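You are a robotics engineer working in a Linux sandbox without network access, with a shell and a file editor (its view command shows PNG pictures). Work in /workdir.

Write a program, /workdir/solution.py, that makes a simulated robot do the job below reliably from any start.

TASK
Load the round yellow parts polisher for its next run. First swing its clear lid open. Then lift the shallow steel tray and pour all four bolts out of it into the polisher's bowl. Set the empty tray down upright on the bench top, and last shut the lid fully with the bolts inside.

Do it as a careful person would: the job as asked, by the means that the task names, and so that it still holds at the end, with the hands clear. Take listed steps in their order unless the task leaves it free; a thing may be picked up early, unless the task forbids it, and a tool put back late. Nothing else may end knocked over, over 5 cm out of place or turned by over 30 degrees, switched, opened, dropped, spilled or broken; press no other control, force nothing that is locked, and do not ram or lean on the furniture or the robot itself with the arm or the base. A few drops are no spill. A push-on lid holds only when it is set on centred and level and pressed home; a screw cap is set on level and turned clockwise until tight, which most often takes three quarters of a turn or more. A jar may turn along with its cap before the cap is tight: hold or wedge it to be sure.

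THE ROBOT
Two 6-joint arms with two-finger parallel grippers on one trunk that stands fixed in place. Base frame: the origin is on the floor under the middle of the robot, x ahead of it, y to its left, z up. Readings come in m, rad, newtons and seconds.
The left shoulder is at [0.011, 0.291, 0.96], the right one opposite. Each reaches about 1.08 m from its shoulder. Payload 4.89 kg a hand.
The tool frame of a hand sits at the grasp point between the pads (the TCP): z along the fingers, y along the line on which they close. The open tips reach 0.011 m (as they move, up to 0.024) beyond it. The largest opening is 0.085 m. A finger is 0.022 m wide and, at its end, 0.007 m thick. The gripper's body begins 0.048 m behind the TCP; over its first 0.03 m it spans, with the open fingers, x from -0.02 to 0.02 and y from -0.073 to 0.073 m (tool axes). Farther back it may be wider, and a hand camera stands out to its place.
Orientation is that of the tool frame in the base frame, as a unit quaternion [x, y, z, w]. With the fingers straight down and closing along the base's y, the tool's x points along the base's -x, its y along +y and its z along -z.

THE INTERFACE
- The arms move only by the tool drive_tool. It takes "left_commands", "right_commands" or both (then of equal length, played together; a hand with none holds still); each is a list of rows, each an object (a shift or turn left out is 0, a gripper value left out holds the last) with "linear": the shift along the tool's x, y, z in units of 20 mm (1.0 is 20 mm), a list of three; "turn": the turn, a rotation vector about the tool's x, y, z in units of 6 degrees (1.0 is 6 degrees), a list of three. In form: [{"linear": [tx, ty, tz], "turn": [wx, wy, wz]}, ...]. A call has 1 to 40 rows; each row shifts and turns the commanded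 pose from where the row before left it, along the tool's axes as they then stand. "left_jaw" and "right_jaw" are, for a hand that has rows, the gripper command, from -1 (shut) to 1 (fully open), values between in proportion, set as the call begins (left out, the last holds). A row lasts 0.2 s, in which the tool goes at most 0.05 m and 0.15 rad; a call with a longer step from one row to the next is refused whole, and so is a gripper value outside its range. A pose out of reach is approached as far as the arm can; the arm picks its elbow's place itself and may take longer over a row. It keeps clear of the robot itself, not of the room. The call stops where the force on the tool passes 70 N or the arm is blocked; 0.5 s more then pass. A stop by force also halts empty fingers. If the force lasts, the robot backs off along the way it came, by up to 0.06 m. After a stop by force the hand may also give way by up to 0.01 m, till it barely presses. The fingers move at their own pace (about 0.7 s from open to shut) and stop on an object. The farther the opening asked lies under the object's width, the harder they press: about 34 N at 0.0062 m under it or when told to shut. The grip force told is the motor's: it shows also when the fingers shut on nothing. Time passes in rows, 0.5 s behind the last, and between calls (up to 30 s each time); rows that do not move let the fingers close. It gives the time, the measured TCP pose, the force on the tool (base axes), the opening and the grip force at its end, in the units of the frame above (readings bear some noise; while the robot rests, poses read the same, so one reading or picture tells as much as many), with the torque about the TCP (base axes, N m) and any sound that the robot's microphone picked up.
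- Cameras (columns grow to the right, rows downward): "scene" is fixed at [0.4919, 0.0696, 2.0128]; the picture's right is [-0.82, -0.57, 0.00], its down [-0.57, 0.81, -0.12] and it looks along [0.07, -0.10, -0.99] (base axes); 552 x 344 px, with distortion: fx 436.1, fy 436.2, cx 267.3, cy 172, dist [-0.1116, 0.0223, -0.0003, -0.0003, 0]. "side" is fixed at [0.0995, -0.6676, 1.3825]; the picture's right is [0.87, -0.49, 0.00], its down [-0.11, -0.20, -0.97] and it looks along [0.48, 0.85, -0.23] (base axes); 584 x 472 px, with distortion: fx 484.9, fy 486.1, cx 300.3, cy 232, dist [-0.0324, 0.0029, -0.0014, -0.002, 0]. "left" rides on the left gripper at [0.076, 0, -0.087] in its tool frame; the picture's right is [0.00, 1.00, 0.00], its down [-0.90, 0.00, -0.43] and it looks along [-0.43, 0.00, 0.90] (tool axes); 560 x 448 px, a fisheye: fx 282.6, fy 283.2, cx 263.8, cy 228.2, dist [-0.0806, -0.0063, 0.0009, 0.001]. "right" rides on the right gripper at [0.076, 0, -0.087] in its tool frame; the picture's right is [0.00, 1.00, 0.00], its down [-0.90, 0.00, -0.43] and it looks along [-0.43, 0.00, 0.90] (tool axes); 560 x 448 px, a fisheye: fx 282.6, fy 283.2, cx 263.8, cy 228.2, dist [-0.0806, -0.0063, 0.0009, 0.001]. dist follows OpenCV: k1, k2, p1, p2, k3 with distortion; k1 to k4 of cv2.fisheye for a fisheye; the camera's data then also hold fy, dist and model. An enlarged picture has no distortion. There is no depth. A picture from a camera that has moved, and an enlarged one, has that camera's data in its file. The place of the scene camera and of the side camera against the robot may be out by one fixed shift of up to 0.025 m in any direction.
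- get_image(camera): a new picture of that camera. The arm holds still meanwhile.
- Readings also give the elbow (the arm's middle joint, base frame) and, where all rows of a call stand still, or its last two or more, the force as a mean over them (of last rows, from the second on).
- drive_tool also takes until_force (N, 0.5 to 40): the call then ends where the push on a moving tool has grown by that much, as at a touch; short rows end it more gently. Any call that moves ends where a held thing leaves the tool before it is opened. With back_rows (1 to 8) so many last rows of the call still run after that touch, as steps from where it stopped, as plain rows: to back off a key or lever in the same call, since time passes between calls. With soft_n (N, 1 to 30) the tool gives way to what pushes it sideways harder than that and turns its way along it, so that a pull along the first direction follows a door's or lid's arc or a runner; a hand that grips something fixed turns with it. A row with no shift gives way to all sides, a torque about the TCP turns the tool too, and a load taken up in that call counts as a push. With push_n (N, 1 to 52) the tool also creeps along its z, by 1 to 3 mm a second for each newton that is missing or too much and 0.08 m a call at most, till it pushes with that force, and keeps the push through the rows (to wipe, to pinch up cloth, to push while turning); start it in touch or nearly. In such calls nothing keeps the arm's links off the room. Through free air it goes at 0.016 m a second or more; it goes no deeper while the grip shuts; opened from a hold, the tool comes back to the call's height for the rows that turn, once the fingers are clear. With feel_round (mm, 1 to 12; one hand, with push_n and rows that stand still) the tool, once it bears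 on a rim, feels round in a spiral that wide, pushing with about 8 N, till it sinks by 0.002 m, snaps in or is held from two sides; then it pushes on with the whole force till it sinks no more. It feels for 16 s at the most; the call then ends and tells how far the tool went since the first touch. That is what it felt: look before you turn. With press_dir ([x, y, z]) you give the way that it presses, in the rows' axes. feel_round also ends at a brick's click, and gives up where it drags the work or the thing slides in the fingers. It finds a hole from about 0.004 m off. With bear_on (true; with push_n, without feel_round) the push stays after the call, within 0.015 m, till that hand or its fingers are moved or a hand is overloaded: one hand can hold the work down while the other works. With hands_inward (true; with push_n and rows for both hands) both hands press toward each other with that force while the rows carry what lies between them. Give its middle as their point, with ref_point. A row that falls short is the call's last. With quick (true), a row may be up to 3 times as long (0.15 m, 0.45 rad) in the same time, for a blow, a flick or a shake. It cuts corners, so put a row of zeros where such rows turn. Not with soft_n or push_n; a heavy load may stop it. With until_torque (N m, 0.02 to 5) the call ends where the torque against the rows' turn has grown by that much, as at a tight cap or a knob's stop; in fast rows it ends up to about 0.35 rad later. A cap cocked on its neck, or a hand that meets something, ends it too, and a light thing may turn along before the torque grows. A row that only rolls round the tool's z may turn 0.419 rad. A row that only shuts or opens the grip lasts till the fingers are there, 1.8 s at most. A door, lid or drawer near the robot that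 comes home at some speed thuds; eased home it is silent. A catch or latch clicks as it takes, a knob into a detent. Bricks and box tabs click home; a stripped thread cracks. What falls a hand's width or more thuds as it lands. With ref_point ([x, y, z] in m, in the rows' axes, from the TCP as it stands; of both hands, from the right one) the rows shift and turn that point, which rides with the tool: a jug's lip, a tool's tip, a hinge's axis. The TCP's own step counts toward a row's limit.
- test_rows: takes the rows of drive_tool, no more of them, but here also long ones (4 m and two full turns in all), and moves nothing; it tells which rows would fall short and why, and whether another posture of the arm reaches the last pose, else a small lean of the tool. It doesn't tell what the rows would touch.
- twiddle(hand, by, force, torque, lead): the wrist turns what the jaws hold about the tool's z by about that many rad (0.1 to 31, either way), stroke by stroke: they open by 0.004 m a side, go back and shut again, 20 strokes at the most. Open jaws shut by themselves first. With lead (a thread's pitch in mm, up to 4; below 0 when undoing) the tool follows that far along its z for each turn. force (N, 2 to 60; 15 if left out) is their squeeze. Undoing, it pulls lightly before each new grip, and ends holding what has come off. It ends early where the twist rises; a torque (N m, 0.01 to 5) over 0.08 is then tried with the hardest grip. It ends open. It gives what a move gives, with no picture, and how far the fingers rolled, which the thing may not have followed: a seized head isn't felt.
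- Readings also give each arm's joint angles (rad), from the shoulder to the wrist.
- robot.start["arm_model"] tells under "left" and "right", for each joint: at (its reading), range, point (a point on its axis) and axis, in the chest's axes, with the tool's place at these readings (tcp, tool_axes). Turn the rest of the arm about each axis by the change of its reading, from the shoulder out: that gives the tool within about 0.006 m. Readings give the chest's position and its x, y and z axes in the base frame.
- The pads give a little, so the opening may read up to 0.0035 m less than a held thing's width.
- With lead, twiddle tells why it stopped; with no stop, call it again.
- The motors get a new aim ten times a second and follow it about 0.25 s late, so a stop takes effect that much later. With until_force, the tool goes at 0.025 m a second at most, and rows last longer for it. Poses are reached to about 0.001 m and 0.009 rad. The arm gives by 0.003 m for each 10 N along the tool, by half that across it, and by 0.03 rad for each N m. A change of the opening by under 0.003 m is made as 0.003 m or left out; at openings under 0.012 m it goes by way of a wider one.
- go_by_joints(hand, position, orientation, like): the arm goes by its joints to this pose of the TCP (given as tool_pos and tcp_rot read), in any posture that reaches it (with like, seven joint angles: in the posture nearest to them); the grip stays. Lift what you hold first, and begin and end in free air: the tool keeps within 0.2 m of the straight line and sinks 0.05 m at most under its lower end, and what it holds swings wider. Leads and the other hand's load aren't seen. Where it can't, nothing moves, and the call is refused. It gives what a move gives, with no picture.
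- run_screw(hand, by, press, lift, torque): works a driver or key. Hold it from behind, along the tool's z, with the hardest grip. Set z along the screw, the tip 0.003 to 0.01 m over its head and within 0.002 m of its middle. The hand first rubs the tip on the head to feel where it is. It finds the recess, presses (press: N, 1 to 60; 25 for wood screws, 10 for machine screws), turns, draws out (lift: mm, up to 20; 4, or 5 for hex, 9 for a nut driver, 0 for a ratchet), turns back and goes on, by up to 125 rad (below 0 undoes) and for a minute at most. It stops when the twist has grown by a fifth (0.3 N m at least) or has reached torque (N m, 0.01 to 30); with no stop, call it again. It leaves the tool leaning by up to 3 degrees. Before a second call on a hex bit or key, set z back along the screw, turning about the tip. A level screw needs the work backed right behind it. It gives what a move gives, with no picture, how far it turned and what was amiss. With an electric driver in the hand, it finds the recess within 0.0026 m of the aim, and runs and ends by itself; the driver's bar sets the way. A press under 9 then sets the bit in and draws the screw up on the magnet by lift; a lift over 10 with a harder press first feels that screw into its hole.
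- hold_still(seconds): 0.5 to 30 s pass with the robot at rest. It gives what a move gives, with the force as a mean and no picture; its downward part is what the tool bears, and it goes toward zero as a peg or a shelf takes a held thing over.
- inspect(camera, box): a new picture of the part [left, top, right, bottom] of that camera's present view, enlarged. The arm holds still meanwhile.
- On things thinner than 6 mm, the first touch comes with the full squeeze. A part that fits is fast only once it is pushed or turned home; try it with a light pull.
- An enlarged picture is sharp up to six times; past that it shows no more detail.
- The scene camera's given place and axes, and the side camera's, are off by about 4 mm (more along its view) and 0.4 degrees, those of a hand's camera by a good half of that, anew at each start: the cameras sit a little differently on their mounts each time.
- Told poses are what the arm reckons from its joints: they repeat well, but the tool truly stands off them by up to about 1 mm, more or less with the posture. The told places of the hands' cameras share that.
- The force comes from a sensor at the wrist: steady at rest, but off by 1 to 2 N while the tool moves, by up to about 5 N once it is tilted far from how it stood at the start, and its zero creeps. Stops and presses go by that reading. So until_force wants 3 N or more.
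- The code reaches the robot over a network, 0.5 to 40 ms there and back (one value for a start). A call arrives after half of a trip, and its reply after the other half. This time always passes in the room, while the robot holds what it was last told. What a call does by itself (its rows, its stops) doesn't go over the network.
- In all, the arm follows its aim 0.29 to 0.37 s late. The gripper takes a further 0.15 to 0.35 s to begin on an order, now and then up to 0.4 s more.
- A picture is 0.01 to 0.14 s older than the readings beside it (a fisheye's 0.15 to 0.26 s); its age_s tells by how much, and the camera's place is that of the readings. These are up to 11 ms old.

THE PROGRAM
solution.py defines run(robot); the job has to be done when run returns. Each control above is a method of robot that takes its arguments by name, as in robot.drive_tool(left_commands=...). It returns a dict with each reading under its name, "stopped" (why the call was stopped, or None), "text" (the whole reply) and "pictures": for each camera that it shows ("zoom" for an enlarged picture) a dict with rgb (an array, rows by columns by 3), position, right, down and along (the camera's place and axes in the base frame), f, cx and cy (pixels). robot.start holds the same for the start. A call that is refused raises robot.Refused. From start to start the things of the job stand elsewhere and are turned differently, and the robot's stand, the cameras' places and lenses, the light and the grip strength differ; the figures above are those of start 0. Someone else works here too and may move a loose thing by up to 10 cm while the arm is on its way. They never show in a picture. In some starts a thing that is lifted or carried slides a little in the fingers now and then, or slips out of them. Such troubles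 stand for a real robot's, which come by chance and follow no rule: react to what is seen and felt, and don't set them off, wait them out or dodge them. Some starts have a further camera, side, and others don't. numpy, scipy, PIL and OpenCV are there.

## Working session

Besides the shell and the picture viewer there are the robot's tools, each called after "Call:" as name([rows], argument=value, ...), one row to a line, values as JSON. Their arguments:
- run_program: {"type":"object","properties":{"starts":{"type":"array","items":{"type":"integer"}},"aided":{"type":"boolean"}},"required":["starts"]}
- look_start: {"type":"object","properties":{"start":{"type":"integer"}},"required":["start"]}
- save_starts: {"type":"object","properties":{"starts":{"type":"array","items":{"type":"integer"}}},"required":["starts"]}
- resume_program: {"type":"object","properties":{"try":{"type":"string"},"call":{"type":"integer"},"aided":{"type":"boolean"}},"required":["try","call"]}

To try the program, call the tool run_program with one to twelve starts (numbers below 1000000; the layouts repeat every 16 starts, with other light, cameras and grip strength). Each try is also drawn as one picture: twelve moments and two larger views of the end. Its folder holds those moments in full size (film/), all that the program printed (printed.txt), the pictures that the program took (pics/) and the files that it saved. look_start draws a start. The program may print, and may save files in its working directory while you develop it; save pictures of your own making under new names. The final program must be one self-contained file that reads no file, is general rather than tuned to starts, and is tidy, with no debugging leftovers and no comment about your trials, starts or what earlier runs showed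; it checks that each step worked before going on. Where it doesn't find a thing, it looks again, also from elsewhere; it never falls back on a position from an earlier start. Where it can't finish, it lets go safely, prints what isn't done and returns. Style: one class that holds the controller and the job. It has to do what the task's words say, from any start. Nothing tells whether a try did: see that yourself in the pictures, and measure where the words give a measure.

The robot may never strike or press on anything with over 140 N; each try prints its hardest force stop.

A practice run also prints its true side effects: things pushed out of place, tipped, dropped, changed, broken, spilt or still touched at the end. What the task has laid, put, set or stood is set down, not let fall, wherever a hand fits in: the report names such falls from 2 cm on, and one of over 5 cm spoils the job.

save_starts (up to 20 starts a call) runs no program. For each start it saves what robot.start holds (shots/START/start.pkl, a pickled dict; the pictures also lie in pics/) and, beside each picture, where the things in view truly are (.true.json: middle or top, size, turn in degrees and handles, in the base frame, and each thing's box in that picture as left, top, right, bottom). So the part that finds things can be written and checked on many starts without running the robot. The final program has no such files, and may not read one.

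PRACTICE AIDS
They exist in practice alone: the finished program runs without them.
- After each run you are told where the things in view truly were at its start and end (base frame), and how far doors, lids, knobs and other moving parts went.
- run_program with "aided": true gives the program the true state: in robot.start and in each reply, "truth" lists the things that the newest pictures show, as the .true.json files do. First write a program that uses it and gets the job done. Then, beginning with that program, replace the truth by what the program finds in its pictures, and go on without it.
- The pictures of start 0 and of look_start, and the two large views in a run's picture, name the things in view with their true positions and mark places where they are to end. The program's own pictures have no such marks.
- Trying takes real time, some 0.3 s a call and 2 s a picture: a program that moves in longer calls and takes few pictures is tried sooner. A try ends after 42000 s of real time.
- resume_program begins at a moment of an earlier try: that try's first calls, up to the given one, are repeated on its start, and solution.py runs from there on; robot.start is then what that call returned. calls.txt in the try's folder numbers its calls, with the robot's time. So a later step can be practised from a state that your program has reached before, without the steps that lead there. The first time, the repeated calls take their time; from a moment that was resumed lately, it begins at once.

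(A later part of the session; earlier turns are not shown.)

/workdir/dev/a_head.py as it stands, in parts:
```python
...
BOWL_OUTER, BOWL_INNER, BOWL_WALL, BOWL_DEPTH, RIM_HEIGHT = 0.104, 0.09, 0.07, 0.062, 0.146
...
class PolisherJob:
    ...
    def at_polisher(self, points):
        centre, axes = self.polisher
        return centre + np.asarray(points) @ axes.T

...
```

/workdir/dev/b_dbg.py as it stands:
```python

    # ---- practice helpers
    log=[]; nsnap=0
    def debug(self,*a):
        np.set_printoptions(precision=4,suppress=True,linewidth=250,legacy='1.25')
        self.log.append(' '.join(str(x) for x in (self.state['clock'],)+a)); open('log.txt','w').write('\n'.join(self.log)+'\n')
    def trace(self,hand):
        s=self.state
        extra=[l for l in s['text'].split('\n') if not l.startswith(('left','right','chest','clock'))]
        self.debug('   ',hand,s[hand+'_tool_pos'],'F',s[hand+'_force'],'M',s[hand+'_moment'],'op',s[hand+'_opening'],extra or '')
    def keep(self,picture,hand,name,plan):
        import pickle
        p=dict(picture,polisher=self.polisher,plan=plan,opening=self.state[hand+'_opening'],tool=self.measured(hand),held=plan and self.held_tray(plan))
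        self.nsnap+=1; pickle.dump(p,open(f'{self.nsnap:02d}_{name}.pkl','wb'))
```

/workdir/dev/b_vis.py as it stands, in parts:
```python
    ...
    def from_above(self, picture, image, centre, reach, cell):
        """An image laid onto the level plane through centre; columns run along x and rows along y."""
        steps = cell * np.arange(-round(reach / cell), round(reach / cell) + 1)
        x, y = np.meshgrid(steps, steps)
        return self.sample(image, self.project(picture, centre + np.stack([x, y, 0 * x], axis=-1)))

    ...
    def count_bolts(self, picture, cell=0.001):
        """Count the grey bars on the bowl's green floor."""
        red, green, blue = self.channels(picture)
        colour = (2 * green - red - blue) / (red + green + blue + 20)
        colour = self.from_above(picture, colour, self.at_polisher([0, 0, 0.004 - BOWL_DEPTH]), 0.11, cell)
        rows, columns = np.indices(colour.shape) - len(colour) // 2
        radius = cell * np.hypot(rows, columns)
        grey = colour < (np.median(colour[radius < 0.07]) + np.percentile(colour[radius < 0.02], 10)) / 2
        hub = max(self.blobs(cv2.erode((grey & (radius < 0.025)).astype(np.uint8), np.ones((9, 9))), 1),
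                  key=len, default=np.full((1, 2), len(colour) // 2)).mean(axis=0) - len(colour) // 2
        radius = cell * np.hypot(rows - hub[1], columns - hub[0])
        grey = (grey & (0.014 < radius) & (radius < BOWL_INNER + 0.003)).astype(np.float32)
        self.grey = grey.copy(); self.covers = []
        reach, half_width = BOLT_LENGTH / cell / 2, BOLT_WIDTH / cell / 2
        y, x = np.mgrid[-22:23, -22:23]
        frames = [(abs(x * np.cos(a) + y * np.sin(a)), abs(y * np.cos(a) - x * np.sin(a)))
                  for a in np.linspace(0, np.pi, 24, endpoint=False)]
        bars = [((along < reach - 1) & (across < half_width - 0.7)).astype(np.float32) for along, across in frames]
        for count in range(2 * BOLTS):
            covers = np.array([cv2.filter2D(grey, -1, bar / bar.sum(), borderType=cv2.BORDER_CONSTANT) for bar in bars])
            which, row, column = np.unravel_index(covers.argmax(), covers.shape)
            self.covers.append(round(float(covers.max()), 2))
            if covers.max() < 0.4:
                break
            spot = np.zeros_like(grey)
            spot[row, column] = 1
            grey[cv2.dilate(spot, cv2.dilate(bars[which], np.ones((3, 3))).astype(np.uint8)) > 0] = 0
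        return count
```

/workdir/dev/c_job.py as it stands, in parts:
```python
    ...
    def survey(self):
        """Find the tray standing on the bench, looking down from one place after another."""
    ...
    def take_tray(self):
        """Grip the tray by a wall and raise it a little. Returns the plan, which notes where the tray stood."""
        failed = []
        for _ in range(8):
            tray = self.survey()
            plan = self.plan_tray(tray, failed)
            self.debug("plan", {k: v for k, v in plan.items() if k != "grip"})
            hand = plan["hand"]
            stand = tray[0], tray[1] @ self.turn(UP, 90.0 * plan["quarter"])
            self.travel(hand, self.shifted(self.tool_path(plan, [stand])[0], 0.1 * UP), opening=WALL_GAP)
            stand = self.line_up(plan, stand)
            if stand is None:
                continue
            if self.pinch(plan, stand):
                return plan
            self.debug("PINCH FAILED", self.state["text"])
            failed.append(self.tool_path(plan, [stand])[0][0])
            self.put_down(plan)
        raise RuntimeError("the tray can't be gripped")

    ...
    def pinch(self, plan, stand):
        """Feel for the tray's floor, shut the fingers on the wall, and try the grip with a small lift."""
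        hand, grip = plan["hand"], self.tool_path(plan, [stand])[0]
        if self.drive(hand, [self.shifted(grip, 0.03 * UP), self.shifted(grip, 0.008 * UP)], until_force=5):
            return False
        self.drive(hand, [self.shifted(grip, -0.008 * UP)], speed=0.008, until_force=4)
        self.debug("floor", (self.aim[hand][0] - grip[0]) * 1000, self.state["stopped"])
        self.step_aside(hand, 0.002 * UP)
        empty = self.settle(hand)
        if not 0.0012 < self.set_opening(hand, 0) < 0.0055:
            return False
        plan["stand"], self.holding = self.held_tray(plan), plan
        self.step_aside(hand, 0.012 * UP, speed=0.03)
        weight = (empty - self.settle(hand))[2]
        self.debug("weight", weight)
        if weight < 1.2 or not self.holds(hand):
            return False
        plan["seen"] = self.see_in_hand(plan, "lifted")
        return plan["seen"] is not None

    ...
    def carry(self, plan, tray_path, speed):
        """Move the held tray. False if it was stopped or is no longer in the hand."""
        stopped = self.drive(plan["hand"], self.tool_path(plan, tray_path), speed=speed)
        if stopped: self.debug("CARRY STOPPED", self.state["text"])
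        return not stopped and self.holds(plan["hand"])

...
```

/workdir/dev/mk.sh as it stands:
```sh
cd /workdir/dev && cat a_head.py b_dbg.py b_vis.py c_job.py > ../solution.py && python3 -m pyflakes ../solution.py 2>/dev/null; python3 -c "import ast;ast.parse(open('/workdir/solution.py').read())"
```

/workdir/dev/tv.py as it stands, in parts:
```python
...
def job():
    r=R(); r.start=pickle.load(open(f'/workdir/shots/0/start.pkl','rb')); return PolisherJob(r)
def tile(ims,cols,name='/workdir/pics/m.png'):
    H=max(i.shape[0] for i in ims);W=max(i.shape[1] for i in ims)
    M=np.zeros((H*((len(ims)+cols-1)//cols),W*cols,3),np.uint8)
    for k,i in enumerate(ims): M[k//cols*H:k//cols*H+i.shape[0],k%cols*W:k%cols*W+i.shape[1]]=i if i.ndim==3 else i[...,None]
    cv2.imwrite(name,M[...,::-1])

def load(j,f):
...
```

```bash
cd /workdir && grep -v '^[0-9.]*     ' runs/007_start9/log.txt | cut -c1-260; echo; for s in 7 8 11; do echo "== $s"; grep -E "floor|in hand|touch|bolts|empty|pressed|polisher|place|FAIL|STOP" runs/007_start$s/log.txt | cut -c1-170; done
```

```text
15.0 polisher [0.7689 0.0272 1.0497] 0.08597506107285278 (0.85, 0.11791959488037819) moved 0.004923921195822182 lid 0.0
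45.0 polisher [0.7689 0.0275 1.0489] 0.2460929672191934 (0.98, 0.11754172616855398) moved 0.0008881946846617628 lid 94.0
53.9 survey (array([ 0.491 , -0.1161,  0.9268]), 83.19572351500965) [(0.74, True), (0.73, True), (0.72, True)] [-0.0003 -0.0016 -0.0016]
53.9 plan {'hand': 'right', 'quarter': 2, 'side': -1, 'half': (0.0885, 0.0635), 'skew': 45.0, 'ways': (45.0, 120.0), 'score': 1.7, 'room': 1.0}
65.9 sight (array([0.0042, 0.0026, 0.0008]), -0.08075299321717827) [(0.78, True), (0.52, False), (0.5, False), (0.53, False)]
69.5 sight (array([-0.0001,  0.0005,  0.0013]), 0.07488734346502612) [(0.84, True), (0.52, False), (0.54, False), (0.55, False)]
75.1 floor [ 0.5399  0.648  -3.0988] stopped in row 11 (right hand): the force on the tool changed by as much as was asked; the commanded pose now lies on the row's line, as far along as the tool got
81.7 weight 3.26
82.8 lifted in hand [ 1.243   0.5578 -0.4427] [ 0.1729 -1.0038  0.0158] 0.84 True
84.9 CARRY STOPPED clock: 84.9
left_tool_pos: [0.3002, 0.45, 1.3503]
left_tcp_rot: [-0.001, 1.0, -0.001, -0.001]
left_force: [0.2, -0.7, 0.1]
left_moment: [0.1, 0.02, 0.01]
left_opening: 0.0851
left_grasp_force: 0.0
left_joint angles: [-0.71, -0.478, 0.0, 1.34, 0.859, 1.573, -0.709]
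left_elbow: [-0.0842, 0.287, 1.3371]
right_tool_pos: [0.5599, -0.1099, 1.0764]
right_tcp_rot: [-0.625, 0.703, -0.226, -0.253]
right_force: [0.8, -0.8, -1.1]
right_moment: [0.01, 0.1, -0.08]
right_opening: 0.0
right_grasp_force: 30.4
right_joint angles: [0.536, 0.492, 0.0, 1.147, 1.173, 2.103, -0.787]
right_elbow: [0.2289, -0.3109, 1.334]
right joints allow a turn about the tool's z of: [3.84, -2.269]
chest position: [-0.0, -0.0, 0.9599]
chest axes: [[1.0, 0.0, 0.0], [0.0, 1.0, 0.0], [0.0, 0.0, 1.0]]
stopped in row 7 (right hand): the held thing left the tool; the commanded pose is now the measured one
95.3 survey (array([ 0.5342, -0.1208,  0.9277]), 77.86457778530065) [(0.82, True), (0.81, True), (0.81, True)] [ 0.0031  0.0007 -0.0027]
95.3 plan {'hand': 'right', 'quarter': 3, 'side': -1, 'half': (0.0635, 0.0885), 'skew': 60.0, 'ways': (45.0, 120.0), 'score': 0.8614668549460704, 'room': 0.8114668549460704}
108.2 sight (array([ 0.0002, -0.0015, -0.002 ]), -0.24387355872931557) [(0.83, True), (0.55, False), (0.58, False), (0.49, False)]
112.1 sight (array([ 0.    , -0.0003, -0.0009]), 0.43409111571154996) [(0.79, True), (0.64, True), (0.54, False), (0.47, False)]
118.1 floor [-0.3504 -0.422  -5.2223] stopped in row 11 (right hand): the force on the tool changed by as much as was asked; the commanded pose now lies on the row's line, as far along as the tool got
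124.7 weight 3.14
125.8 lifted in hand [ 2.8466  0.3606 -2.5832] [ 0.5004 -0.1875  0.0879] 0.78 True
132.0 over in hand [0.9635 0.0838 0.1453] [ 0.1397 -0.5899 -0.1137] 0.78 True
148.1 empty True 16
154.5 place [0. 0. 0.]
161.7 touch [ 1.3116 -0.4293  8.5803] stopped in row 8 (right hand): the force on the tool changed by as much as was asked; the commanded pose now lies on the row's line, as far along as the tool got
177.6 survey (array([ 0.5412, -0.1223,  0.9277]), 78.0721501863988) [(0.81, True), (0.8, True), (0.81, True)] [ 0.0031  0.0006 -0.0026]
192.4 bolts 5 [0.98, 0.98, 0.97, 0.96, 0.64, 0.23]
199.0 polisher [0.7693 0.0273 1.049 ] 0.14584863907109225 (1.0, 0.11771244479520457) moved 0.000473858151914532 lid 93.0
228.2 pressed [-0.0001  0.0007 -0.0026]
232.9 polisher [0.7684 0.0268 1.0504] -0.009566714394262469 (0.84, 0.11719734089339273) moved 0.0017237558652371495 lid 0.0

== 7
15.8 polisher [0.8196 0.0777 1.0494] 0.5388003549305174 (0.87, 0.11793802573013196) moved 0.005304546692711882 lid 0.0
46.5 polisher [0.8202 0.0779 1.0484] 0.2845076851539107 (0.99, 0.11767333117105835) moved 0.001217486362500285 lid 93.0
72.5 floor [ 1.1587  0.6306 -2.4752] stopped in row 11 (left hand): the force on the tool changed by as much as was asked; the commanded pose now lies on the row's line, 
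80.0 lifted in hand [ 3.1692  1.0434 -0.7346] [ 0.5716 -0.3626  0.282 ] 0.83 True
88.5 over in hand [1.1384 0.5584 0.3694] [0.4908 0.7683 0.3565] 0.83 True
104.7 empty True 5
111.0 place [0. 0. 0.]
119.0 touch [ 0.7458 -2.1231 14.9574] stopped in row 7 (left hand): the force on the tool changed by as much as was asked; the commanded pose now lies on the row's line, 
137.0 bolts 4 [0.99, 0.93, 0.89, 0.72, 0.28]
143.8 polisher [0.8197 0.078  1.0485] 0.6705083350550906 (0.99, 0.11750502422247484) moved 0.00041743883157343355 lid 91.0
173.2 pressed [-0.0006 -0.0006 -0.0023]
178.0 polisher [0.8195 0.0777 1.0496] 0.5268725495630252 (0.84, 0.11815095756422224) moved 0.0011617867017071786 lid -0.5
== 8
15.3 polisher [0.7194 0.028  1.0461] 0.006151043619349058 (0.87, 0.11779601236366563) moved 0.0034472402513337614 lid 0.0
45.0 polisher [0.7208 0.0285 1.0437] -0.05283128660261967 (0.98, 0.11769225643829609) moved 0.002782861985453487 lid 91.5
76.5 floor [-0.0915  0.0734  1.3715] stopped in row 8 (right hand): the force on the tool changed by as much as was asked; the commanded pose now lies on the row's line, 
83.9 lifted in hand [ 1.5936 -3.0379 -1.9824] [-0.2843  0.5581 -0.2629] 0.84 True
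90.1 over in hand [ 2.1678 -3.0605  0.2939] [-1.256  -0.0471 -0.8384] 0.73 True
106.0 empty True 7
112.3 place [0.0388 0.0099 0.    ]
119.8 touch [ 0.4663 -1.6385  2.9912] stopped in row 11 (right hand): the force on the tool changed by as much as was asked; the commanded pose now lies on the row's line
146.8 bolts 5 [1.0, 1.0, 0.79, 0.78, 0.76, 0.23]
153.2 polisher [0.7205 0.0285 1.0444] -0.033188095868125274 (1.0, 0.11787536656781133) moved 0.000774016503886784 lid 91.0
181.9 pressed [0.001  0.0008 0.0016]
187.2 polisher [0.7193 0.0283 1.0465] 0.21644390612258313 (0.86, 0.11850143081195702) moved 0.002371302837306027 lid 0.0
== 11
15.3 polisher [0.7749 0.0823 1.0461] -0.25773830839667716 (0.83, 0.1172764488658271) moved 0.0030487171562685335 lid 0.0
45.5 polisher [0.7754 0.0825 1.045 ] -0.045444326435645804 (0.98, 0.11662544747767647) moved 0.0012187264754143872 lid 95.5
76.4 floor [-0.8955  0.0111  0.9086] stopped in row 8 (left hand): the force on the tool changed by as much as was asked; the commanded pose now lies on the row's line, a
84.0 lifted in hand [ 1.9469  0.085  -6.2887] [0.1563 0.3064 0.1723] 0.74 True
90.4 over in hand [ 2.3869  0.3624 -5.0692] [-0.0038  0.4677  0.2186] 0.8 True
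106.5 empty True 0
112.9 place [0. 0. 0.]
120.5 touch [ 0.9508 -1.1781  1.8294] stopped in row 11 (left hand): the force on the tool changed by as much as was asked; the commanded pose now lies on the row's line,
144.1 bolts 5 [0.97, 0.91, 0.88, 0.62, 0.59, 0.23]
150.8 polisher [0.7759 0.0826 1.0451] -0.06009434639830544 (0.99, 0.11758307221801113) moved 0.0004648396678344768 lid 94.5
179.5 pressed [-0.0005  0.0009  0.0004]
184.3 polisher [0.7746 0.082  1.0465] -0.21291779886979328 (0.83, 0.1169144750345476) moved 0.001929866854331672 lid -0.5
```

```bash
cd /workdir/dev && cat > t_bowl2.py <<'E'
exec(open('/workdir/dev/tv.py').read())
j=job(); A=[];B=[]
for f in [f for a in sys.argv[1:] for f in sorted(glob.glob(a))]:
    p=load(j,f); print(f[-26:],j.count_bolts(p),j.covers); B.append((j.grey*255).astype(np.uint8))
    A.append(j.from_above(p,np.ascontiguousarray(p['rgb'][...,:3]),j.at_polisher([0,0,.004-BOWL_DEPTH]),.11,.001))
tile(A[:8]+B[:8],len(A[:8]))
E
python3 t_bowl2.py '/workdir/runs/007_start*/*bowl.pkl'; ls /workdir/runs/007_start9 /workdir/runs/007_start9/film; python3 - <<'E'
import pickle,glob,cv2,numpy as np
m=cv2.imread('/workdir/pics/m.png')
ims=[pickle.load(open(f,'rb'))['rgb'][:260,60:500,::-1] for f in sorted(glob.glob('/workdir/runs/007_start9/*survey.pkl'))[:2]]
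r=np.hstack(ims); W=max(m.shape[1],r.shape[1]); pad=lambda a:np.pad(a,((0,0),(0,W-a.shape[1]),(0,0)))
cv2.imwrite('/workdir/pics/m.png',np.vstack([pad(m),pad(r)]))
E
```

```text
ns/007_start11/11_bowl.pkl 5 [0.97, 0.91, 0.88, 0.62, 0.59, 0.23]
uns/007_start7/11_bowl.pkl 4 [0.99, 0.93, 0.89, 0.72, 0.28]
uns/007_start8/11_bowl.pkl 5 [1.0, 1.0, 0.79, 0.78, 0.76, 0.23]
uns/007_start9/15_bowl.pkl 5 [0.98, 0.98, 0.97, 0.96, 0.64, 0.23]
/workdir/runs/007_start9:
01_search.pkl
02_front.pkl
03_front.pkl
04_survey.pkl
05_sight.pkl
06_sight.pkl
07_lifted.pkl
08_survey.pkl
09_sight.pkl
10_sight.pkl
11_lifted.pkl
12_over.pkl
13_poured.pkl
14_survey.pkl
15_bowl.pkl
16_front.pkl
17_front.pkl
calls.txt
film
film.png
log.txt
pics
printed.txt
solution.py

/workdir/runs/007_start9/film:
00_0s.png
01_14s.png
02_45s.png
03_60s.png
04_79s.png
05_94s.png
06_118s.png
07_132s.png
08_160s.png
09_191s.png
10_229s.png
11_242s.png
```

View /workdir/pics/m.png

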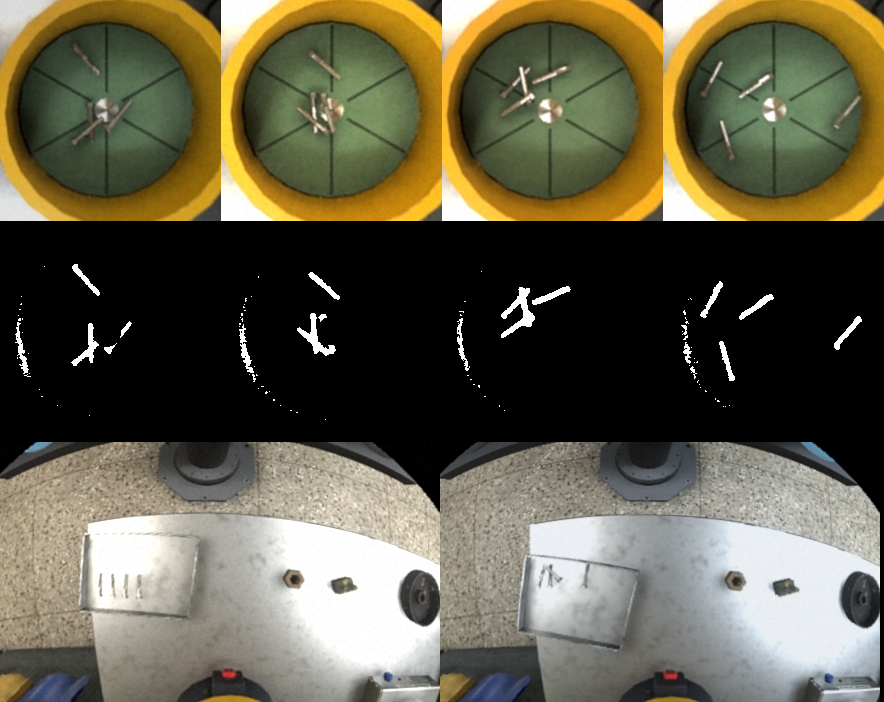

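```bash
cd /workdir/dev && sed -i 's|colour = (2 \* green - red - blue) / (red + green + blue + 20)|colour = (2 * green - red - blue + 8) / (red + green + blue + 25)|' b_vis.py && python3 t_bowl2.py '/workdir/runs/007_start*/*bowl.pkl' '/workdir/runs/006_start*/*bowl.pkl' && sed -i 's|if stopped: self.debug("CARRY STOPPED", self.state\["text"\])|if stopped: self.debug("CARRY STOPPED", stopped, self.aim[plan["hand"]][0])|; s|self.debug("PINCH FAILED", self.state\["text"\])|self.debug("PINCH FAILED", self.state["stopped"], self.state[hand + "_opening"])|; s|\* 1000, self.state\["stopped"\])|* 1000, bool(self.state["stopped"]))|' c_job.py && sh mk.sh && cat > rep.sh <<'E'
for d in /workdir/runs/$1_start*; do echo "== ${d##*/}"; grep -E "FAIL|STOP|TROUBLE|None| False$|empty False" $d/log.txt | grep -v "^[0-9.]*     " | cut -c1-200; grep -E " (floor|touch|bolts|pressed) " $d/log.txt | awk '{$1="";printf "%s;",$0} END{print ""}' | sed 's/\(\.[0-9]\)[0-9]*/\1/g; s/ True//g'| cut -c1-260; done
E
```

```text
ns/007_start11/11_bowl.pkl 4 [0.91, 0.83, 0.59, 0.59, 0.04]
uns/007_start7/11_bowl.pkl 3 [0.98, 0.91, 0.7, 0.27]
uns/007_start8/11_bowl.pkl 4 [1.0, 1.0, 0.77, 0.71, 0.13]
uns/007_start9/15_bowl.pkl 4 [0.97, 0.93, 0.92, 0.91, 0.04]
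uns/006_start0/14_bowl.pkl 4 [0.98, 0.95, 0.9, 0.5, 0.15]
uns/006_start2/14_bowl.pkl 4 [0.99, 0.93, 0.93, 0.44, 0.02]
uns/006_start3/14_bowl.pkl 4 [1.0, 0.99, 0.97, 0.96, 0.24]
uns/006_start4/14_bowl.pkl 4 [0.97, 0.88, 0.85, 0.7, 0.02]
uns/006_start5/14_bowl.pkl 4 [0.99, 0.95, 0.84, 0.62, 0.08]
uns/006_start6/14_bowl.pkl 4 [0.99, 0.97, 0.96, 0.89, 0.09]
```

Call:
run_program(starts=[12,13,14,15,17,18,19,20,21,22])

```text
start 12: the program ran to its end; ended at 199 s after 71 calls; force stops 0; side effects: none; picture: runs/008_start12/film.png
truly, at the start (base frame, m): polisher lid middle [0.761, 0.08, 1.049], turned to -0.0 degrees (shut 0.0, open 95.0); steel parts tray middle [0.506, -0.094, 0.912], turned 9.0 degrees; polisher bowl top [0.77, 0.08, 0.984], turned -90.0 degrees; cover bolt middle [0.45, -0.126, 0.907], turned 99.0 degrees; cover bolt middle [0.472, -0.122, 0.907], turned 105.0 degrees; cover bolt middle [0.494, -0.118, 0.907], turned 99.0 degrees; cover bolt middle [0.516, -0.115, 0.907], turned 105.0 degrees; wash bench top top [0.675, 0.5, 0.9], turned -90.0 degrees
truly, at the end (base frame, m): polisher lid middle [0.761, 0.08, 1.049], turned to -0.0 degrees (shut 0.0, open 95.0); steel parts tray middle [0.54, -0.071, 0.912], turned 9.0 degrees; polisher bowl top [0.77, 0.08, 0.984], turned -90.0 degrees; cover bolt middle [0.698, 0.093, 0.988], turned 35.0 degrees; cover bolt middle [0.702, 0.052, 0.987], turned -147.0 degrees; cover bolt middle [0.755, 0.088, 0.988], turned -146.0 degrees; cover bolt middle [0.701, 0.068, 0.988], turned -163.0 degrees; wash bench top top [0.675, 0.5, 0.9], turned -90.0 degrees
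truly, parts that move: polisher lid turns from 0 (shut) to 95 (open) degrees: -0 at the start, -0 to 92.9 on the way, -0 at the end; polisher switch turns from -12 (shut) to 12 (open) degrees: -12 at the start, -12 to -12 on the way, -12 at the end; polisher disc turns from 0 (shut) to 360 (open) degrees: -0 at the start, -0 to -0 on the way, 0 at the end; ultrasonic start key slides from 0 (shut) to 4 (open) mm: -0 at the start, -0 to -0 on the way, -0 at the end; eight millimetre o-rings drawer slides from 0 (shut) to 115 (open) mm: 0 at the start, 0 to 0 on the way, 0 at the end; eighteen millimetre o-rings drawer slides from 0 (shut) to 115 (open) mm: -0 at the start, -0 to -0 on the way, -0 at the end; twenty millimetre oil seals drawer slides from 0 (shut) to 115 (open) mm: 0 at the start, 0 to 0 on the way, 0 at the end; ten millimetre sump rings drawer slides from 0 (shut) to 115 (open) mm: 0 at the start, 0 to 0 on the way, 0 at the end
Done.

start 13: the program ran to its end; ended at 188 s after 65 calls; force stops 0; side effects: none; picture: runs/008_start13/film.png
truly, at the start (base frame, m): polisher lid middle [0.761, 0.03, 1.049], turned to -0.0 degrees (shut 0.0, open 95.0); steel parts tray middle [0.518, -0.108, 0.912], turned 23.0 degrees; polisher bowl top [0.77, 0.03, 0.984], turned -90.0 degrees; cover bolt middle [0.472, -0.152, 0.907], turned 113.0 degrees; cover bolt middle [0.492, -0.143, 0.907], turned 119.0 degrees; cover bolt middle [0.512, -0.135, 0.907], turned 113.0 degrees; cover bolt middle [0.532, -0.126, 0.907], turned 119.0 degrees; wash bench top top [0.675, 0.45, 0.9], turned -90.0 degrees
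truly, at the end (base frame, m): polisher lid middle [0.761, 0.03, 1.049], turned to -0.0 degrees (shut 0.0, open 95.0); steel parts tray middle [0.553, -0.088, 0.912], turned 24.0 degrees; cover bolt middle [0.762, 0.042, 0.988], turned 45.0 degrees; cover bolt middle [0.772, 0.006, 0.987], turned -139.0 degrees; cover bolt middle [0.796, 0.065, 0.988], turned -75.0 degrees; cover bolt middle [0.697, 0.046, 0.988], turned -78.0 degrees; wash bench top top [0.675, 0.45, 0.9], turned -90.0 degrees
truly, parts that move: polisher lid turns from 0 (shut) to 95 (open) degrees: -0 at the start, -0 to 94.3 on the way, -0 at the end; polisher switch turns from -12 (shut) to 12 (open) degrees: -12 at the start, -12 to -12 on the way, -12 at the end; polisher disc turns from 0 (shut) to 360 (open) degrees: -0 at the start, -0 to -0 on the way, -0 at the end; ultrasonic start key slides from 0 (shut) to 4 (open) mm: -0 at the start, -0 to -0 on the way, -0 at the end; eight millimetre o-rings drawer slides from 0 (shut) to 115 (open) mm: 0 at the start, 0 to 0 on the way, 0 at the end; eighteen millimetre o-rings drawer slides from 0 (shut) to 115 (open) mm: -0 at the start, -0 to -0 on the way, -0 at the end; twenty millimetre oil seals drawer slides from 0 (shut) to 115 (open) mm: 0 at the start, 0 to 0 on the way, 0 at the end; ten millimetre sump rings drawer slides from 0 (shut) to 115 (open) mm: 0 at the start, 0 to 0 on the way, 0 at the end
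Done.

start 14: the program ran to its end; ended at 224 s after 86 calls; force stops 0; side effects: parts tray was dropped, not set down; picture: runs/008_start14/film.png
truly, at the start (base frame, m): polisher lid middle [0.711, 0.08, 1.049], turned to -0.0 degrees (shut 0.0, open 95.0); steel parts tray middle [0.489, -0.024, 0.912], turned -159.0 degrees; polisher bowl top [0.72, 0.08, 0.984], turned -90.0 degrees; cover bolt middle [0.537, 0.018, 0.907], turned -69.0 degrees; cover bolt middle [0.517, 0.01, 0.907], turned -63.0 degrees; cover bolt middle [0.496, 0.002, 0.907], turned -69.0 degrees; cover bolt middle [0.475, -0.006, 0.907], turned -63.0 degrees; wash bench top top [0.625, 0.5, 0.9], turned -90.0 degrees
truly, at the end (base frame, m): polisher lid middle [0.711, 0.08, 1.049], turned to -0.0 degrees (shut 0.0, open 95.0); steel parts tray middle [0.579, -0.124, 0.912], turned -166.0 degrees; polisher bowl top [0.72, 0.08, 0.984], turned -90.0 degrees; cover bolt middle [0.728, 0.094, 0.988], turned 1.0 degrees; cover bolt middle [0.697, 0.063, 0.988], turned -45.0 degrees; cover bolt middle [0.747, 0.105, 0.988], turned 134.0 degrees; cover bolt middle [0.743, 0.145, 0.989], turned 60.0 degrees; wash bench top top [0.625, 0.5, 0.9], turned -90.0 degrees
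truly, parts that move: polisher lid turns from 0 (shut) to 95 (open) degrees: -0 at the start, -0 to 95 on the way, -0 at the end; polisher switch turns from -12 (shut) to 12 (open) degrees: -12 at the start, -12 to -12 on the way, -12 at the end; polisher disc turns from 0 (shut) to 360 (open) degrees: -0 at the start, -0 to -0 on the way, 0 at the end; ultrasonic start key slides from 0 (shut) to 4 (open) mm: -0 at the start, -0 to -0 on the way, -0 at the end; eight millimetre o-rings drawer slides from 0 (shut) to 115 (open) mm: 0 at the start, 0 to 0 on the way, 0 at the end; eighteen millimetre o-rings drawer slides from 0 (shut) to 115 (open) mm: -0 at the start, -0 to -0 on the way, -0 at the end; twenty millimetre oil seals drawer slides from 0 (shut) to 115 (open) mm: 0 at the start, 0 to 0 on the way, 0 at the end; ten millimetre sump rings drawer slides from 0 (shut) to 115 (open) mm: 0 at the start, 0 to 0 on the way, 0 at the end
Done.

start 15: the program ran to its end; ended at 244 s after 89 calls; force stops 0; side effects: parts tray was dropped, not set down; picture: runs/008_start15/film.png
truly, at the start (base frame, m): polisher lid middle [0.711, 0.08, 1.049], turned to -0.0 degrees (shut 0.0, open 95.0); steel parts tray middle [0.46, -0.033, 0.912], turned 152.0 degrees; polisher bowl top [0.72, 0.08, 0.984], turned -90.0 degrees; cover bolt middle [0.523, -0.042, 0.907], turned -118.0 degrees; cover bolt middle [0.504, -0.031, 0.907], turned -112.0 degrees; cover bolt middle [0.484, -0.021, 0.907], turned -118.0 degrees; cover bolt middle [0.465, -0.011, 0.907], turned -112.0 degrees; wash bench top top [0.625, 0.5, 0.9], turned -90.0 degrees
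truly, at the end (base frame, m): polisher lid middle [0.711, 0.08, 1.049], turned to -0.0 degrees (shut 0.0, open 95.0); steel parts tray middle [0.48, -0.022, 0.912], turned 152.0 degrees; polisher bowl top [0.72, 0.08, 0.984], turned -90.0 degrees; cover bolt middle [0.763, 0.064, 0.988], turned 81.0 degrees; cover bolt middle [0.703, 0.062, 0.988], turned 93.0 degrees; cover bolt middle [0.728, 0.105, 0.988], turned -21.0 degrees; cover bolt middle [0.69, 0.098, 0.988], turned 47.0 degrees; wash bench top top [0.625, 0.5, 0.9], turned -90.0 degrees
truly, parts that move: polisher lid turns from 0 (shut) to 95 (open) degrees: -0 at the start, -0 to 93.6 on the way, -0 at the end; polisher switch turns from -12 (shut) to 12 (open) degrees: -12 at the start, -12 to -12 on the way, -12 at the end; polisher disc turns from 0 (shut) to 360 (open) degrees: -0 at the start, -0 to -0 on the way, -0 at the end; ultrasonic start key slides from 0 (shut) to 4 (open) mm: -0 at the start, -0 to -0 on the way, -0 at the end; eight millimetre o-rings drawer slides from 0 (shut) to 115 (open) mm: 0 at the start, 0 to 0 on the way, 0 at the end; eighteen millimetre o-rings drawer slides from 0 (shut) to 115 (open) mm: -0 at the start, -0 to -0 on the way, -0 at the end
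Done.

start 17: the program ran to its end; ended at 311 s after 123 calls; force stops 0; side effects: none; picture: runs/008_start17/film.png
truly, at the start (base frame, m): polisher lid middle [0.761, 0.03, 1.049], turned to -0.0 degrees (shut 0.0, open 95.0); steel parts tray middle [0.496, 0.076, 0.912], turned 169.0 degrees; polisher bowl top [0.77, 0.03, 0.984], turned -90.0 degrees; cover bolt middle [0.559, 0.086, 0.907], turned -101.0 degrees; cover bolt middle [0.537, 0.091, 0.907], turned -95.0 degrees; cover bolt middle [0.516, 0.095, 0.907], turned -101.0 degrees; cover bolt middle [0.494, 0.099, 0.907], turned -95.0 degrees; wash bench top top [0.675, 0.45, 0.9], turned -90.0 degrees
truly, at the end (base frame, m): polisher lid middle [0.761, 0.03, 1.049], turned to -0.0 degrees (shut 0.0, open 95.0); steel parts tray middle [0.521, 0.143, 0.922], turned 167.0 degrees; polisher bowl top [0.77, 0.03, 0.984], turned -90.0 degrees; cover bolt middle [0.724, -0.022, 0.987], turned 160.0 degrees; cover bolt middle [0.745, 0.013, 0.989], turned -118.0 degrees; cover bolt middle [0.744, 0.044, 0.988], turned 26.0 degrees; cover bolt middle [0.762, 0.09, 0.988], turned 112.0 degrees; wash bench top top [0.675, 0.45, 0.9], turned -90.0 degrees
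truly, parts that move: polisher lid turns from 0 (shut) to 95 (open) degrees: -0 at the start, -0 to 94.3 on the way, -0 at the end; polisher switch turns from -12 (shut) to 12 (open) degrees: -12 at the start, -12 to -12 on the way, -12 at the end; polisher disc turns from 0 (shut) to 360 (open) degrees: -0 at the start, -0.1 to -0 on the way, -0.1 at the end; ultrasonic start key slides from 0 (shut) to 4 (open) mm: -0 at the start, -0 to -0 on the way, -0 at the end; eight millimetre o-rings drawer slides from 0 (shut) to 115 (open) mm: 0 at the start, 0 to 0 on the way, 0 at the end; eighteen millimetre o-rings drawer slides from 0 (shut) to 115 (open) mm: -0 at the start, -0 to -0 on the way, -0 at the end; twenty millimetre oil seals drawer slides from 0 (shut) to 115 (open) mm: 0 at the start, 0 to 0 on the way, 0 at the end
Done.

start 18: the program ran to its end; ended at 195 s after 67 calls; force stops 0; side effects: none; picture: runs/008_start18/film.png
truly, at the start (base frame, m): polisher lid middle [0.811, 0.08, 1.049], turned to -0.0 degrees (shut 0.0, open 95.0); steel parts tray middle [0.555, -0.077, 0.912], turned 179.0 degrees; polisher bowl top [0.82, 0.08, 0.984], turned -90.0 degrees; cover bolt middle [0.615, -0.056, 0.907], turned -91.0 degrees; cover bolt middle [0.593, -0.056, 0.907], turned -85.0 degrees; cover bolt middle [0.571, -0.055, 0.907], turned -91.0 degrees; cover bolt middle [0.549, -0.055, 0.907], turned -85.0 degrees; wash bench top top [0.725, 0.5, 0.9], turned -90.0 degrees
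truly, at the end (base frame, m): polisher lid middle [0.811, 0.08, 1.049], turned to -0.0 degrees (shut 0.0, open 95.0); steel parts tray middle [0.593, -0.057, 0.912], turned 179.0 degrees; cover bolt middle [0.857, 0.105, 0.992], turned 113.0 degrees; cover bolt middle [0.811, 0.092, 0.989], turned 8.0 degrees; cover bolt middle [0.836, 0.098, 0.988], turned 139.0 degrees; cover bolt middle [0.854, 0.099, 0.988], turned 156.0 degrees; wash bench top top [0.725, 0.5, 0.9], turned -90.0 degrees
truly, parts that move: polisher lid turns from 0 (shut) to 95 (open) degrees: -0 at the start, -0 to 93.1 on the way, -0 at the end; polisher switch turns from -12 (shut) to 12 (open) degrees: -12 at the start, -12 to -12 on the way, -12 at the end; polisher disc turns from 0 (shut) to 360 (open) degrees: -0 at the start, -0 to -0 on the way, -0 at the end; ultrasonic start key slides from 0 (shut) to 4 (open) mm: -0 at the start, -0 to -0 on the way, -0 at the end; eight millimetre o-rings drawer slides from 0 (shut) to 115 (open) mm: 0 at the start, 0 to 0 on the way, 0 at the end; eighteen millimetre o-rings drawer slides from 0 (shut) to 115 (open) mm: -0 at the start, -0 to -0 on the way, -0 at the end; twenty millimetre oil seals drawer slides from 0 (shut) to 115 (open) mm: 0 at the start, 0 to 0 on the way, 0 at the end; ten millimetre sump rings drawer slides from 0 (shut) to 115 (open) mm: 0 at the start, 0 to 0 on the way, 0 at the end
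Done.

start 19: the program ran to its end; ended at 199 s after 67 calls; force stops 0; side effects: none; picture: runs/008_start19/film.png
truly, at the start (base frame, m): polisher lid middle [0.761, 0.08, 1.049], turned to -0.0 degrees (shut 0.0, open 95.0); steel parts tray middle [0.479, -0.004, 0.912], turned 147.0 degrees; polisher bowl top [0.77, 0.08, 0.984], turned -90.0 degrees; cover bolt middle [0.541, -0.019, 0.907], turned -123.0 degrees; cover bolt middle [0.523, -0.007, 0.907], turned -117.0 degrees; cover bolt middle [0.504, 0.005, 0.907], turned -123.0 degrees; cover bolt middle [0.486, 0.018, 0.907], turned -117.0 degrees; wash bench top top [0.675, 0.5, 0.9], turned -90.0 degrees
truly, at the end (base frame, m): polisher lid middle [0.761, 0.08, 1.049], turned to -0.0 degrees (shut 0.0, open 95.0); steel parts tray middle [0.52, 0.006, 0.912], turned 147.0 degrees; cover bolt middle [0.713, 0.023, 0.987], turned -73.0 degrees; cover bolt middle [0.783, 0.137, 0.988], turned 48.0 degrees; cover bolt middle [0.785, 0.087, 0.988], turned -56.0 degrees; cover bolt middle [0.772, 0.113, 0.987], turned -39.0 degrees; wash bench top top [0.675, 0.5, 0.9], turned -90.0 degrees
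truly, parts that move: polisher lid turns from 0 (shut) to 95 (open) degrees: -0 at the start, -0 to 93.7 on the way, -0 at the end; polisher switch turns from -12 (shut) to 12 (open) degrees: -12 at the start, -12 to -12 on the way, -12 at the end; polisher disc turns from 0 (shut) to 360 (open) degrees: -0 at the start, -0 to -0 on the way, -0 at the end; ultrasonic start key slides from 0 (shut) to 4 (open) mm: -0 at the start, -0 to -0 on the way, -0 at the end; eight millimetre o-rings drawer slides from 0 (shut) to 115 (open) mm: 0 at the start, 0 to 0 on the way, 0 at the end; eighteen millimetre o-rings drawer slides from 0 (shut) to 115 (open) mm: -0 at the start, -0 to -0 on the way, -0 at the end
Done.

start 20: the program ran to its end; ended at 196 s after 67 calls; force stops 0; side effects: none; picture: runs/008_start20/film.png
truly, at the start (base frame, m): polisher lid middle [0.711, 0.03, 1.049], turned to -0.0 degrees (shut 0.0, open 95.0); steel parts tray middle [0.447, -0.076, 0.912], turned 155.0 degrees; polisher bowl top [0.72, 0.03, 0.984], turned -90.0 degrees; cover bolt middle [0.511, -0.081, 0.907], turned -115.0 degrees; cover bolt middle [0.49, -0.072, 0.907], turned -109.0 degrees; cover bolt middle [0.471, -0.063, 0.907], turned -115.0 degrees; cover bolt middle [0.45, -0.054, 0.907], turned -109.0 degrees; wash bench top top [0.625, 0.45, 0.9], turned -90.0 degrees
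truly, at the end (base frame, m): polisher lid middle [0.711, 0.03, 1.049], turned to -0.0 degrees (shut 0.0, open 95.0); steel parts tray middle [0.48, -0.066, 0.912], turned 156.0 degrees; polisher bowl top [0.72, 0.03, 0.984], turned -90.0 degrees; cover bolt middle [0.696, 0.002, 0.988], turned -118.0 degrees; cover bolt middle [0.675, 0.018, 0.988], turned -35.0 degrees; cover bolt middle [0.693, -0.024, 0.988], turned -8.0 degrees; cover bolt middle [0.684, -0.05, 0.988], turned -19.0 degrees; wash bench top top [0.625, 0.45, 0.9], turned -90.0 degrees
truly, parts that move: polisher lid turns from 0 (shut) to 95 (open) degrees: -0 at the start, -0 to 93.4 on the way, -0 at the end; polisher switch turns from -12 (shut) to 12 (open) degrees: -12 at the start, -12 to -12 on the way, -12 at the end; polisher disc turns from 0 (shut) to 360 (open) degrees: -0 at the start, -0 to -0 on the way, -0 at the end; ultrasonic start key slides from 0 (shut) to 4 (open) mm: -0 at the start, -0 to -0 on the way, -0 at the end; eight millimetre o-rings drawer slides from 0 (shut) to 115 (open) mm: 0 at the start, 0 to 0 on the way, 0 at the end; eighteen millimetre o-rings drawer slides from 0 (shut) to 115 (open) mm: -0 at the start, -0 to -0 on the way, -0 at the end
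Done.

start 21: the program ran to its end; ended at 205 s after 68 calls; force stops 0; side effects: none; picture: runs/008_start21/film.png
truly, at the start (base frame, m): polisher lid middle [0.711, -0.02, 1.049], turned to -0.0 degrees (shut 0.0, open 95.0); steel parts tray middle [0.477, 0.0, 0.912], turned 24.0 degrees; cover bolt middle [0.431, -0.044, 0.907], turned 114.0 degrees; cover bolt middle [0.451, -0.035, 0.907], turned 120.0 degrees; cover bolt middle [0.471, -0.027, 0.907], turned 114.0 degrees; cover bolt middle [0.491, -0.018, 0.907], turned 120.0 degrees; wash bench top top [0.625, 0.4, 0.9], turned -90.0 degrees
truly, at the end (base frame, m): polisher lid middle [0.711, -0.02, 1.049], turned to -0.0 degrees (shut 0.0, open 95.0); steel parts tray middle [0.476, 0.003, 0.912], turned 23.0 degrees; polisher bowl top [0.72, -0.02, 0.984], turned -90.0 degrees; cover bolt middle [0.662, -0.02, 0.987], turned -171.0 degrees; cover bolt middle [0.691, -0.005, 0.993], turned -138.0 degrees; cover bolt middle [0.709, -0.061, 0.988], turned 165.0 degrees; cover bolt middle [0.679, -0.029, 0.988], turned -144.0 degrees; wash bench top top [0.625, 0.4, 0.9], turned -90.0 degrees
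truly, parts that move: polisher lid turns from 0 (shut) to 95 (open) degrees: -0 at the start, -0 to 93.5 on the way, -0 at the end; polisher switch turns from -12 (shut) to 12 (open) degrees: -12 at the start, -12 to -12 on the way, -12 at the end; polisher disc turns from 0 (shut) to 360 (open) degrees: -0 at the start, -0 to -0 on the way, -0 at the end; ultrasonic start key slides from 0 (shut) to 4 (open) mm: -0 at the start, -0 to -0 on the way, -0 at the end; eight millimetre o-rings drawer slides from 0 (shut) to 115 (open) mm: 0 at the start, 0 to 0 on the way, 0 at the end; eighteen millimetre o-rings drawer slides from 0 (shut) to 115 (open) mm: -0 at the start, -0 to -0 on the way, -0 at the end; twenty millimetre oil seals drawer slides from 0 (shut) to 115 (open) mm: 0 at the start, 0 to 0 on the way, 0 at the end
Done.

start 22: the program ran to its end; ended at 197 s after 67 calls; force stops 0; side effects: none; picture: runs/008_start22/film.png
truly, at the start (base frame, m): polisher lid middle [0.761, 0.03, 1.049], turned to -0.0 degrees (shut 0.0, open 95.0); steel parts tray middle [0.529, -0.103, 0.912], turned -25.0 degrees; polisher bowl top [0.77, 0.03, 0.984], turned -90.0 degrees; cover bolt middle [0.465, -0.097, 0.907], turned 65.0 degrees; cover bolt middle [0.485, -0.107, 0.907], turned 71.0 degrees; cover bolt middle [0.505, -0.116, 0.907], turned 65.0 degrees; cover bolt middle [0.525, -0.125, 0.907], turned 71.0 degrees; wash bench top top [0.675, 0.45, 0.9], turned -90.0 degrees
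truly, at the end (base frame, m): polisher lid middle [0.761, 0.03, 1.049], turned to -0.0 degrees (shut 0.0, open 95.0); steel parts tray middle [0.532, -0.104, 0.912], turned -25.0 degrees; polisher bowl top [0.77, 0.03, 0.984], turned -90.0 degrees; cover bolt middle [0.715, -0.006, 0.988], turned 72.0 degrees; cover bolt middle [0.754, -0.037, 0.988], turned 46.0 degrees; cover bolt middle [0.748, -0.002, 0.988], turned -44.0 degrees; cover bolt middle [0.736, -0.009, 0.99], turned -146.0 degrees; wash bench top top [0.675, 0.45, 0.9], turned -90.0 degrees
truly, parts that move: polisher lid turns from 0 (shut) to 95 (open) degrees: -0 at the start, -0 to 93.7 on the way, -0 at the end; polisher switch turns from -12 (shut) to 12 (open) degrees: -12 at the start, -12 to -12 on the way, -12 at the end; polisher disc turns from 0 (shut) to 360 (open) degrees: -0 at the start, -0 to -0 on the way, 0 at the end; ultrasonic start key slides from 0 (shut) to 4 (open) mm: -0 at the start, -0 to -0 on the way, -0 at the end; eight millimetre o-rings drawer slides from 0 (shut) to 115 (open) mm: 0 at the start, 0 to 0 on the way, 0 at the end; eighteen millimetre o-rings drawer slides from 0 (shut) to 115 (open) mm: -0 at the start, -0 to -0 on the way, -0 at the end; twenty millimetre oil seals drawer slides from 0 (shut) to 115 (open) mm: 0 at the start, 0 to 0 on the way, 0 at the end
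Done.
```

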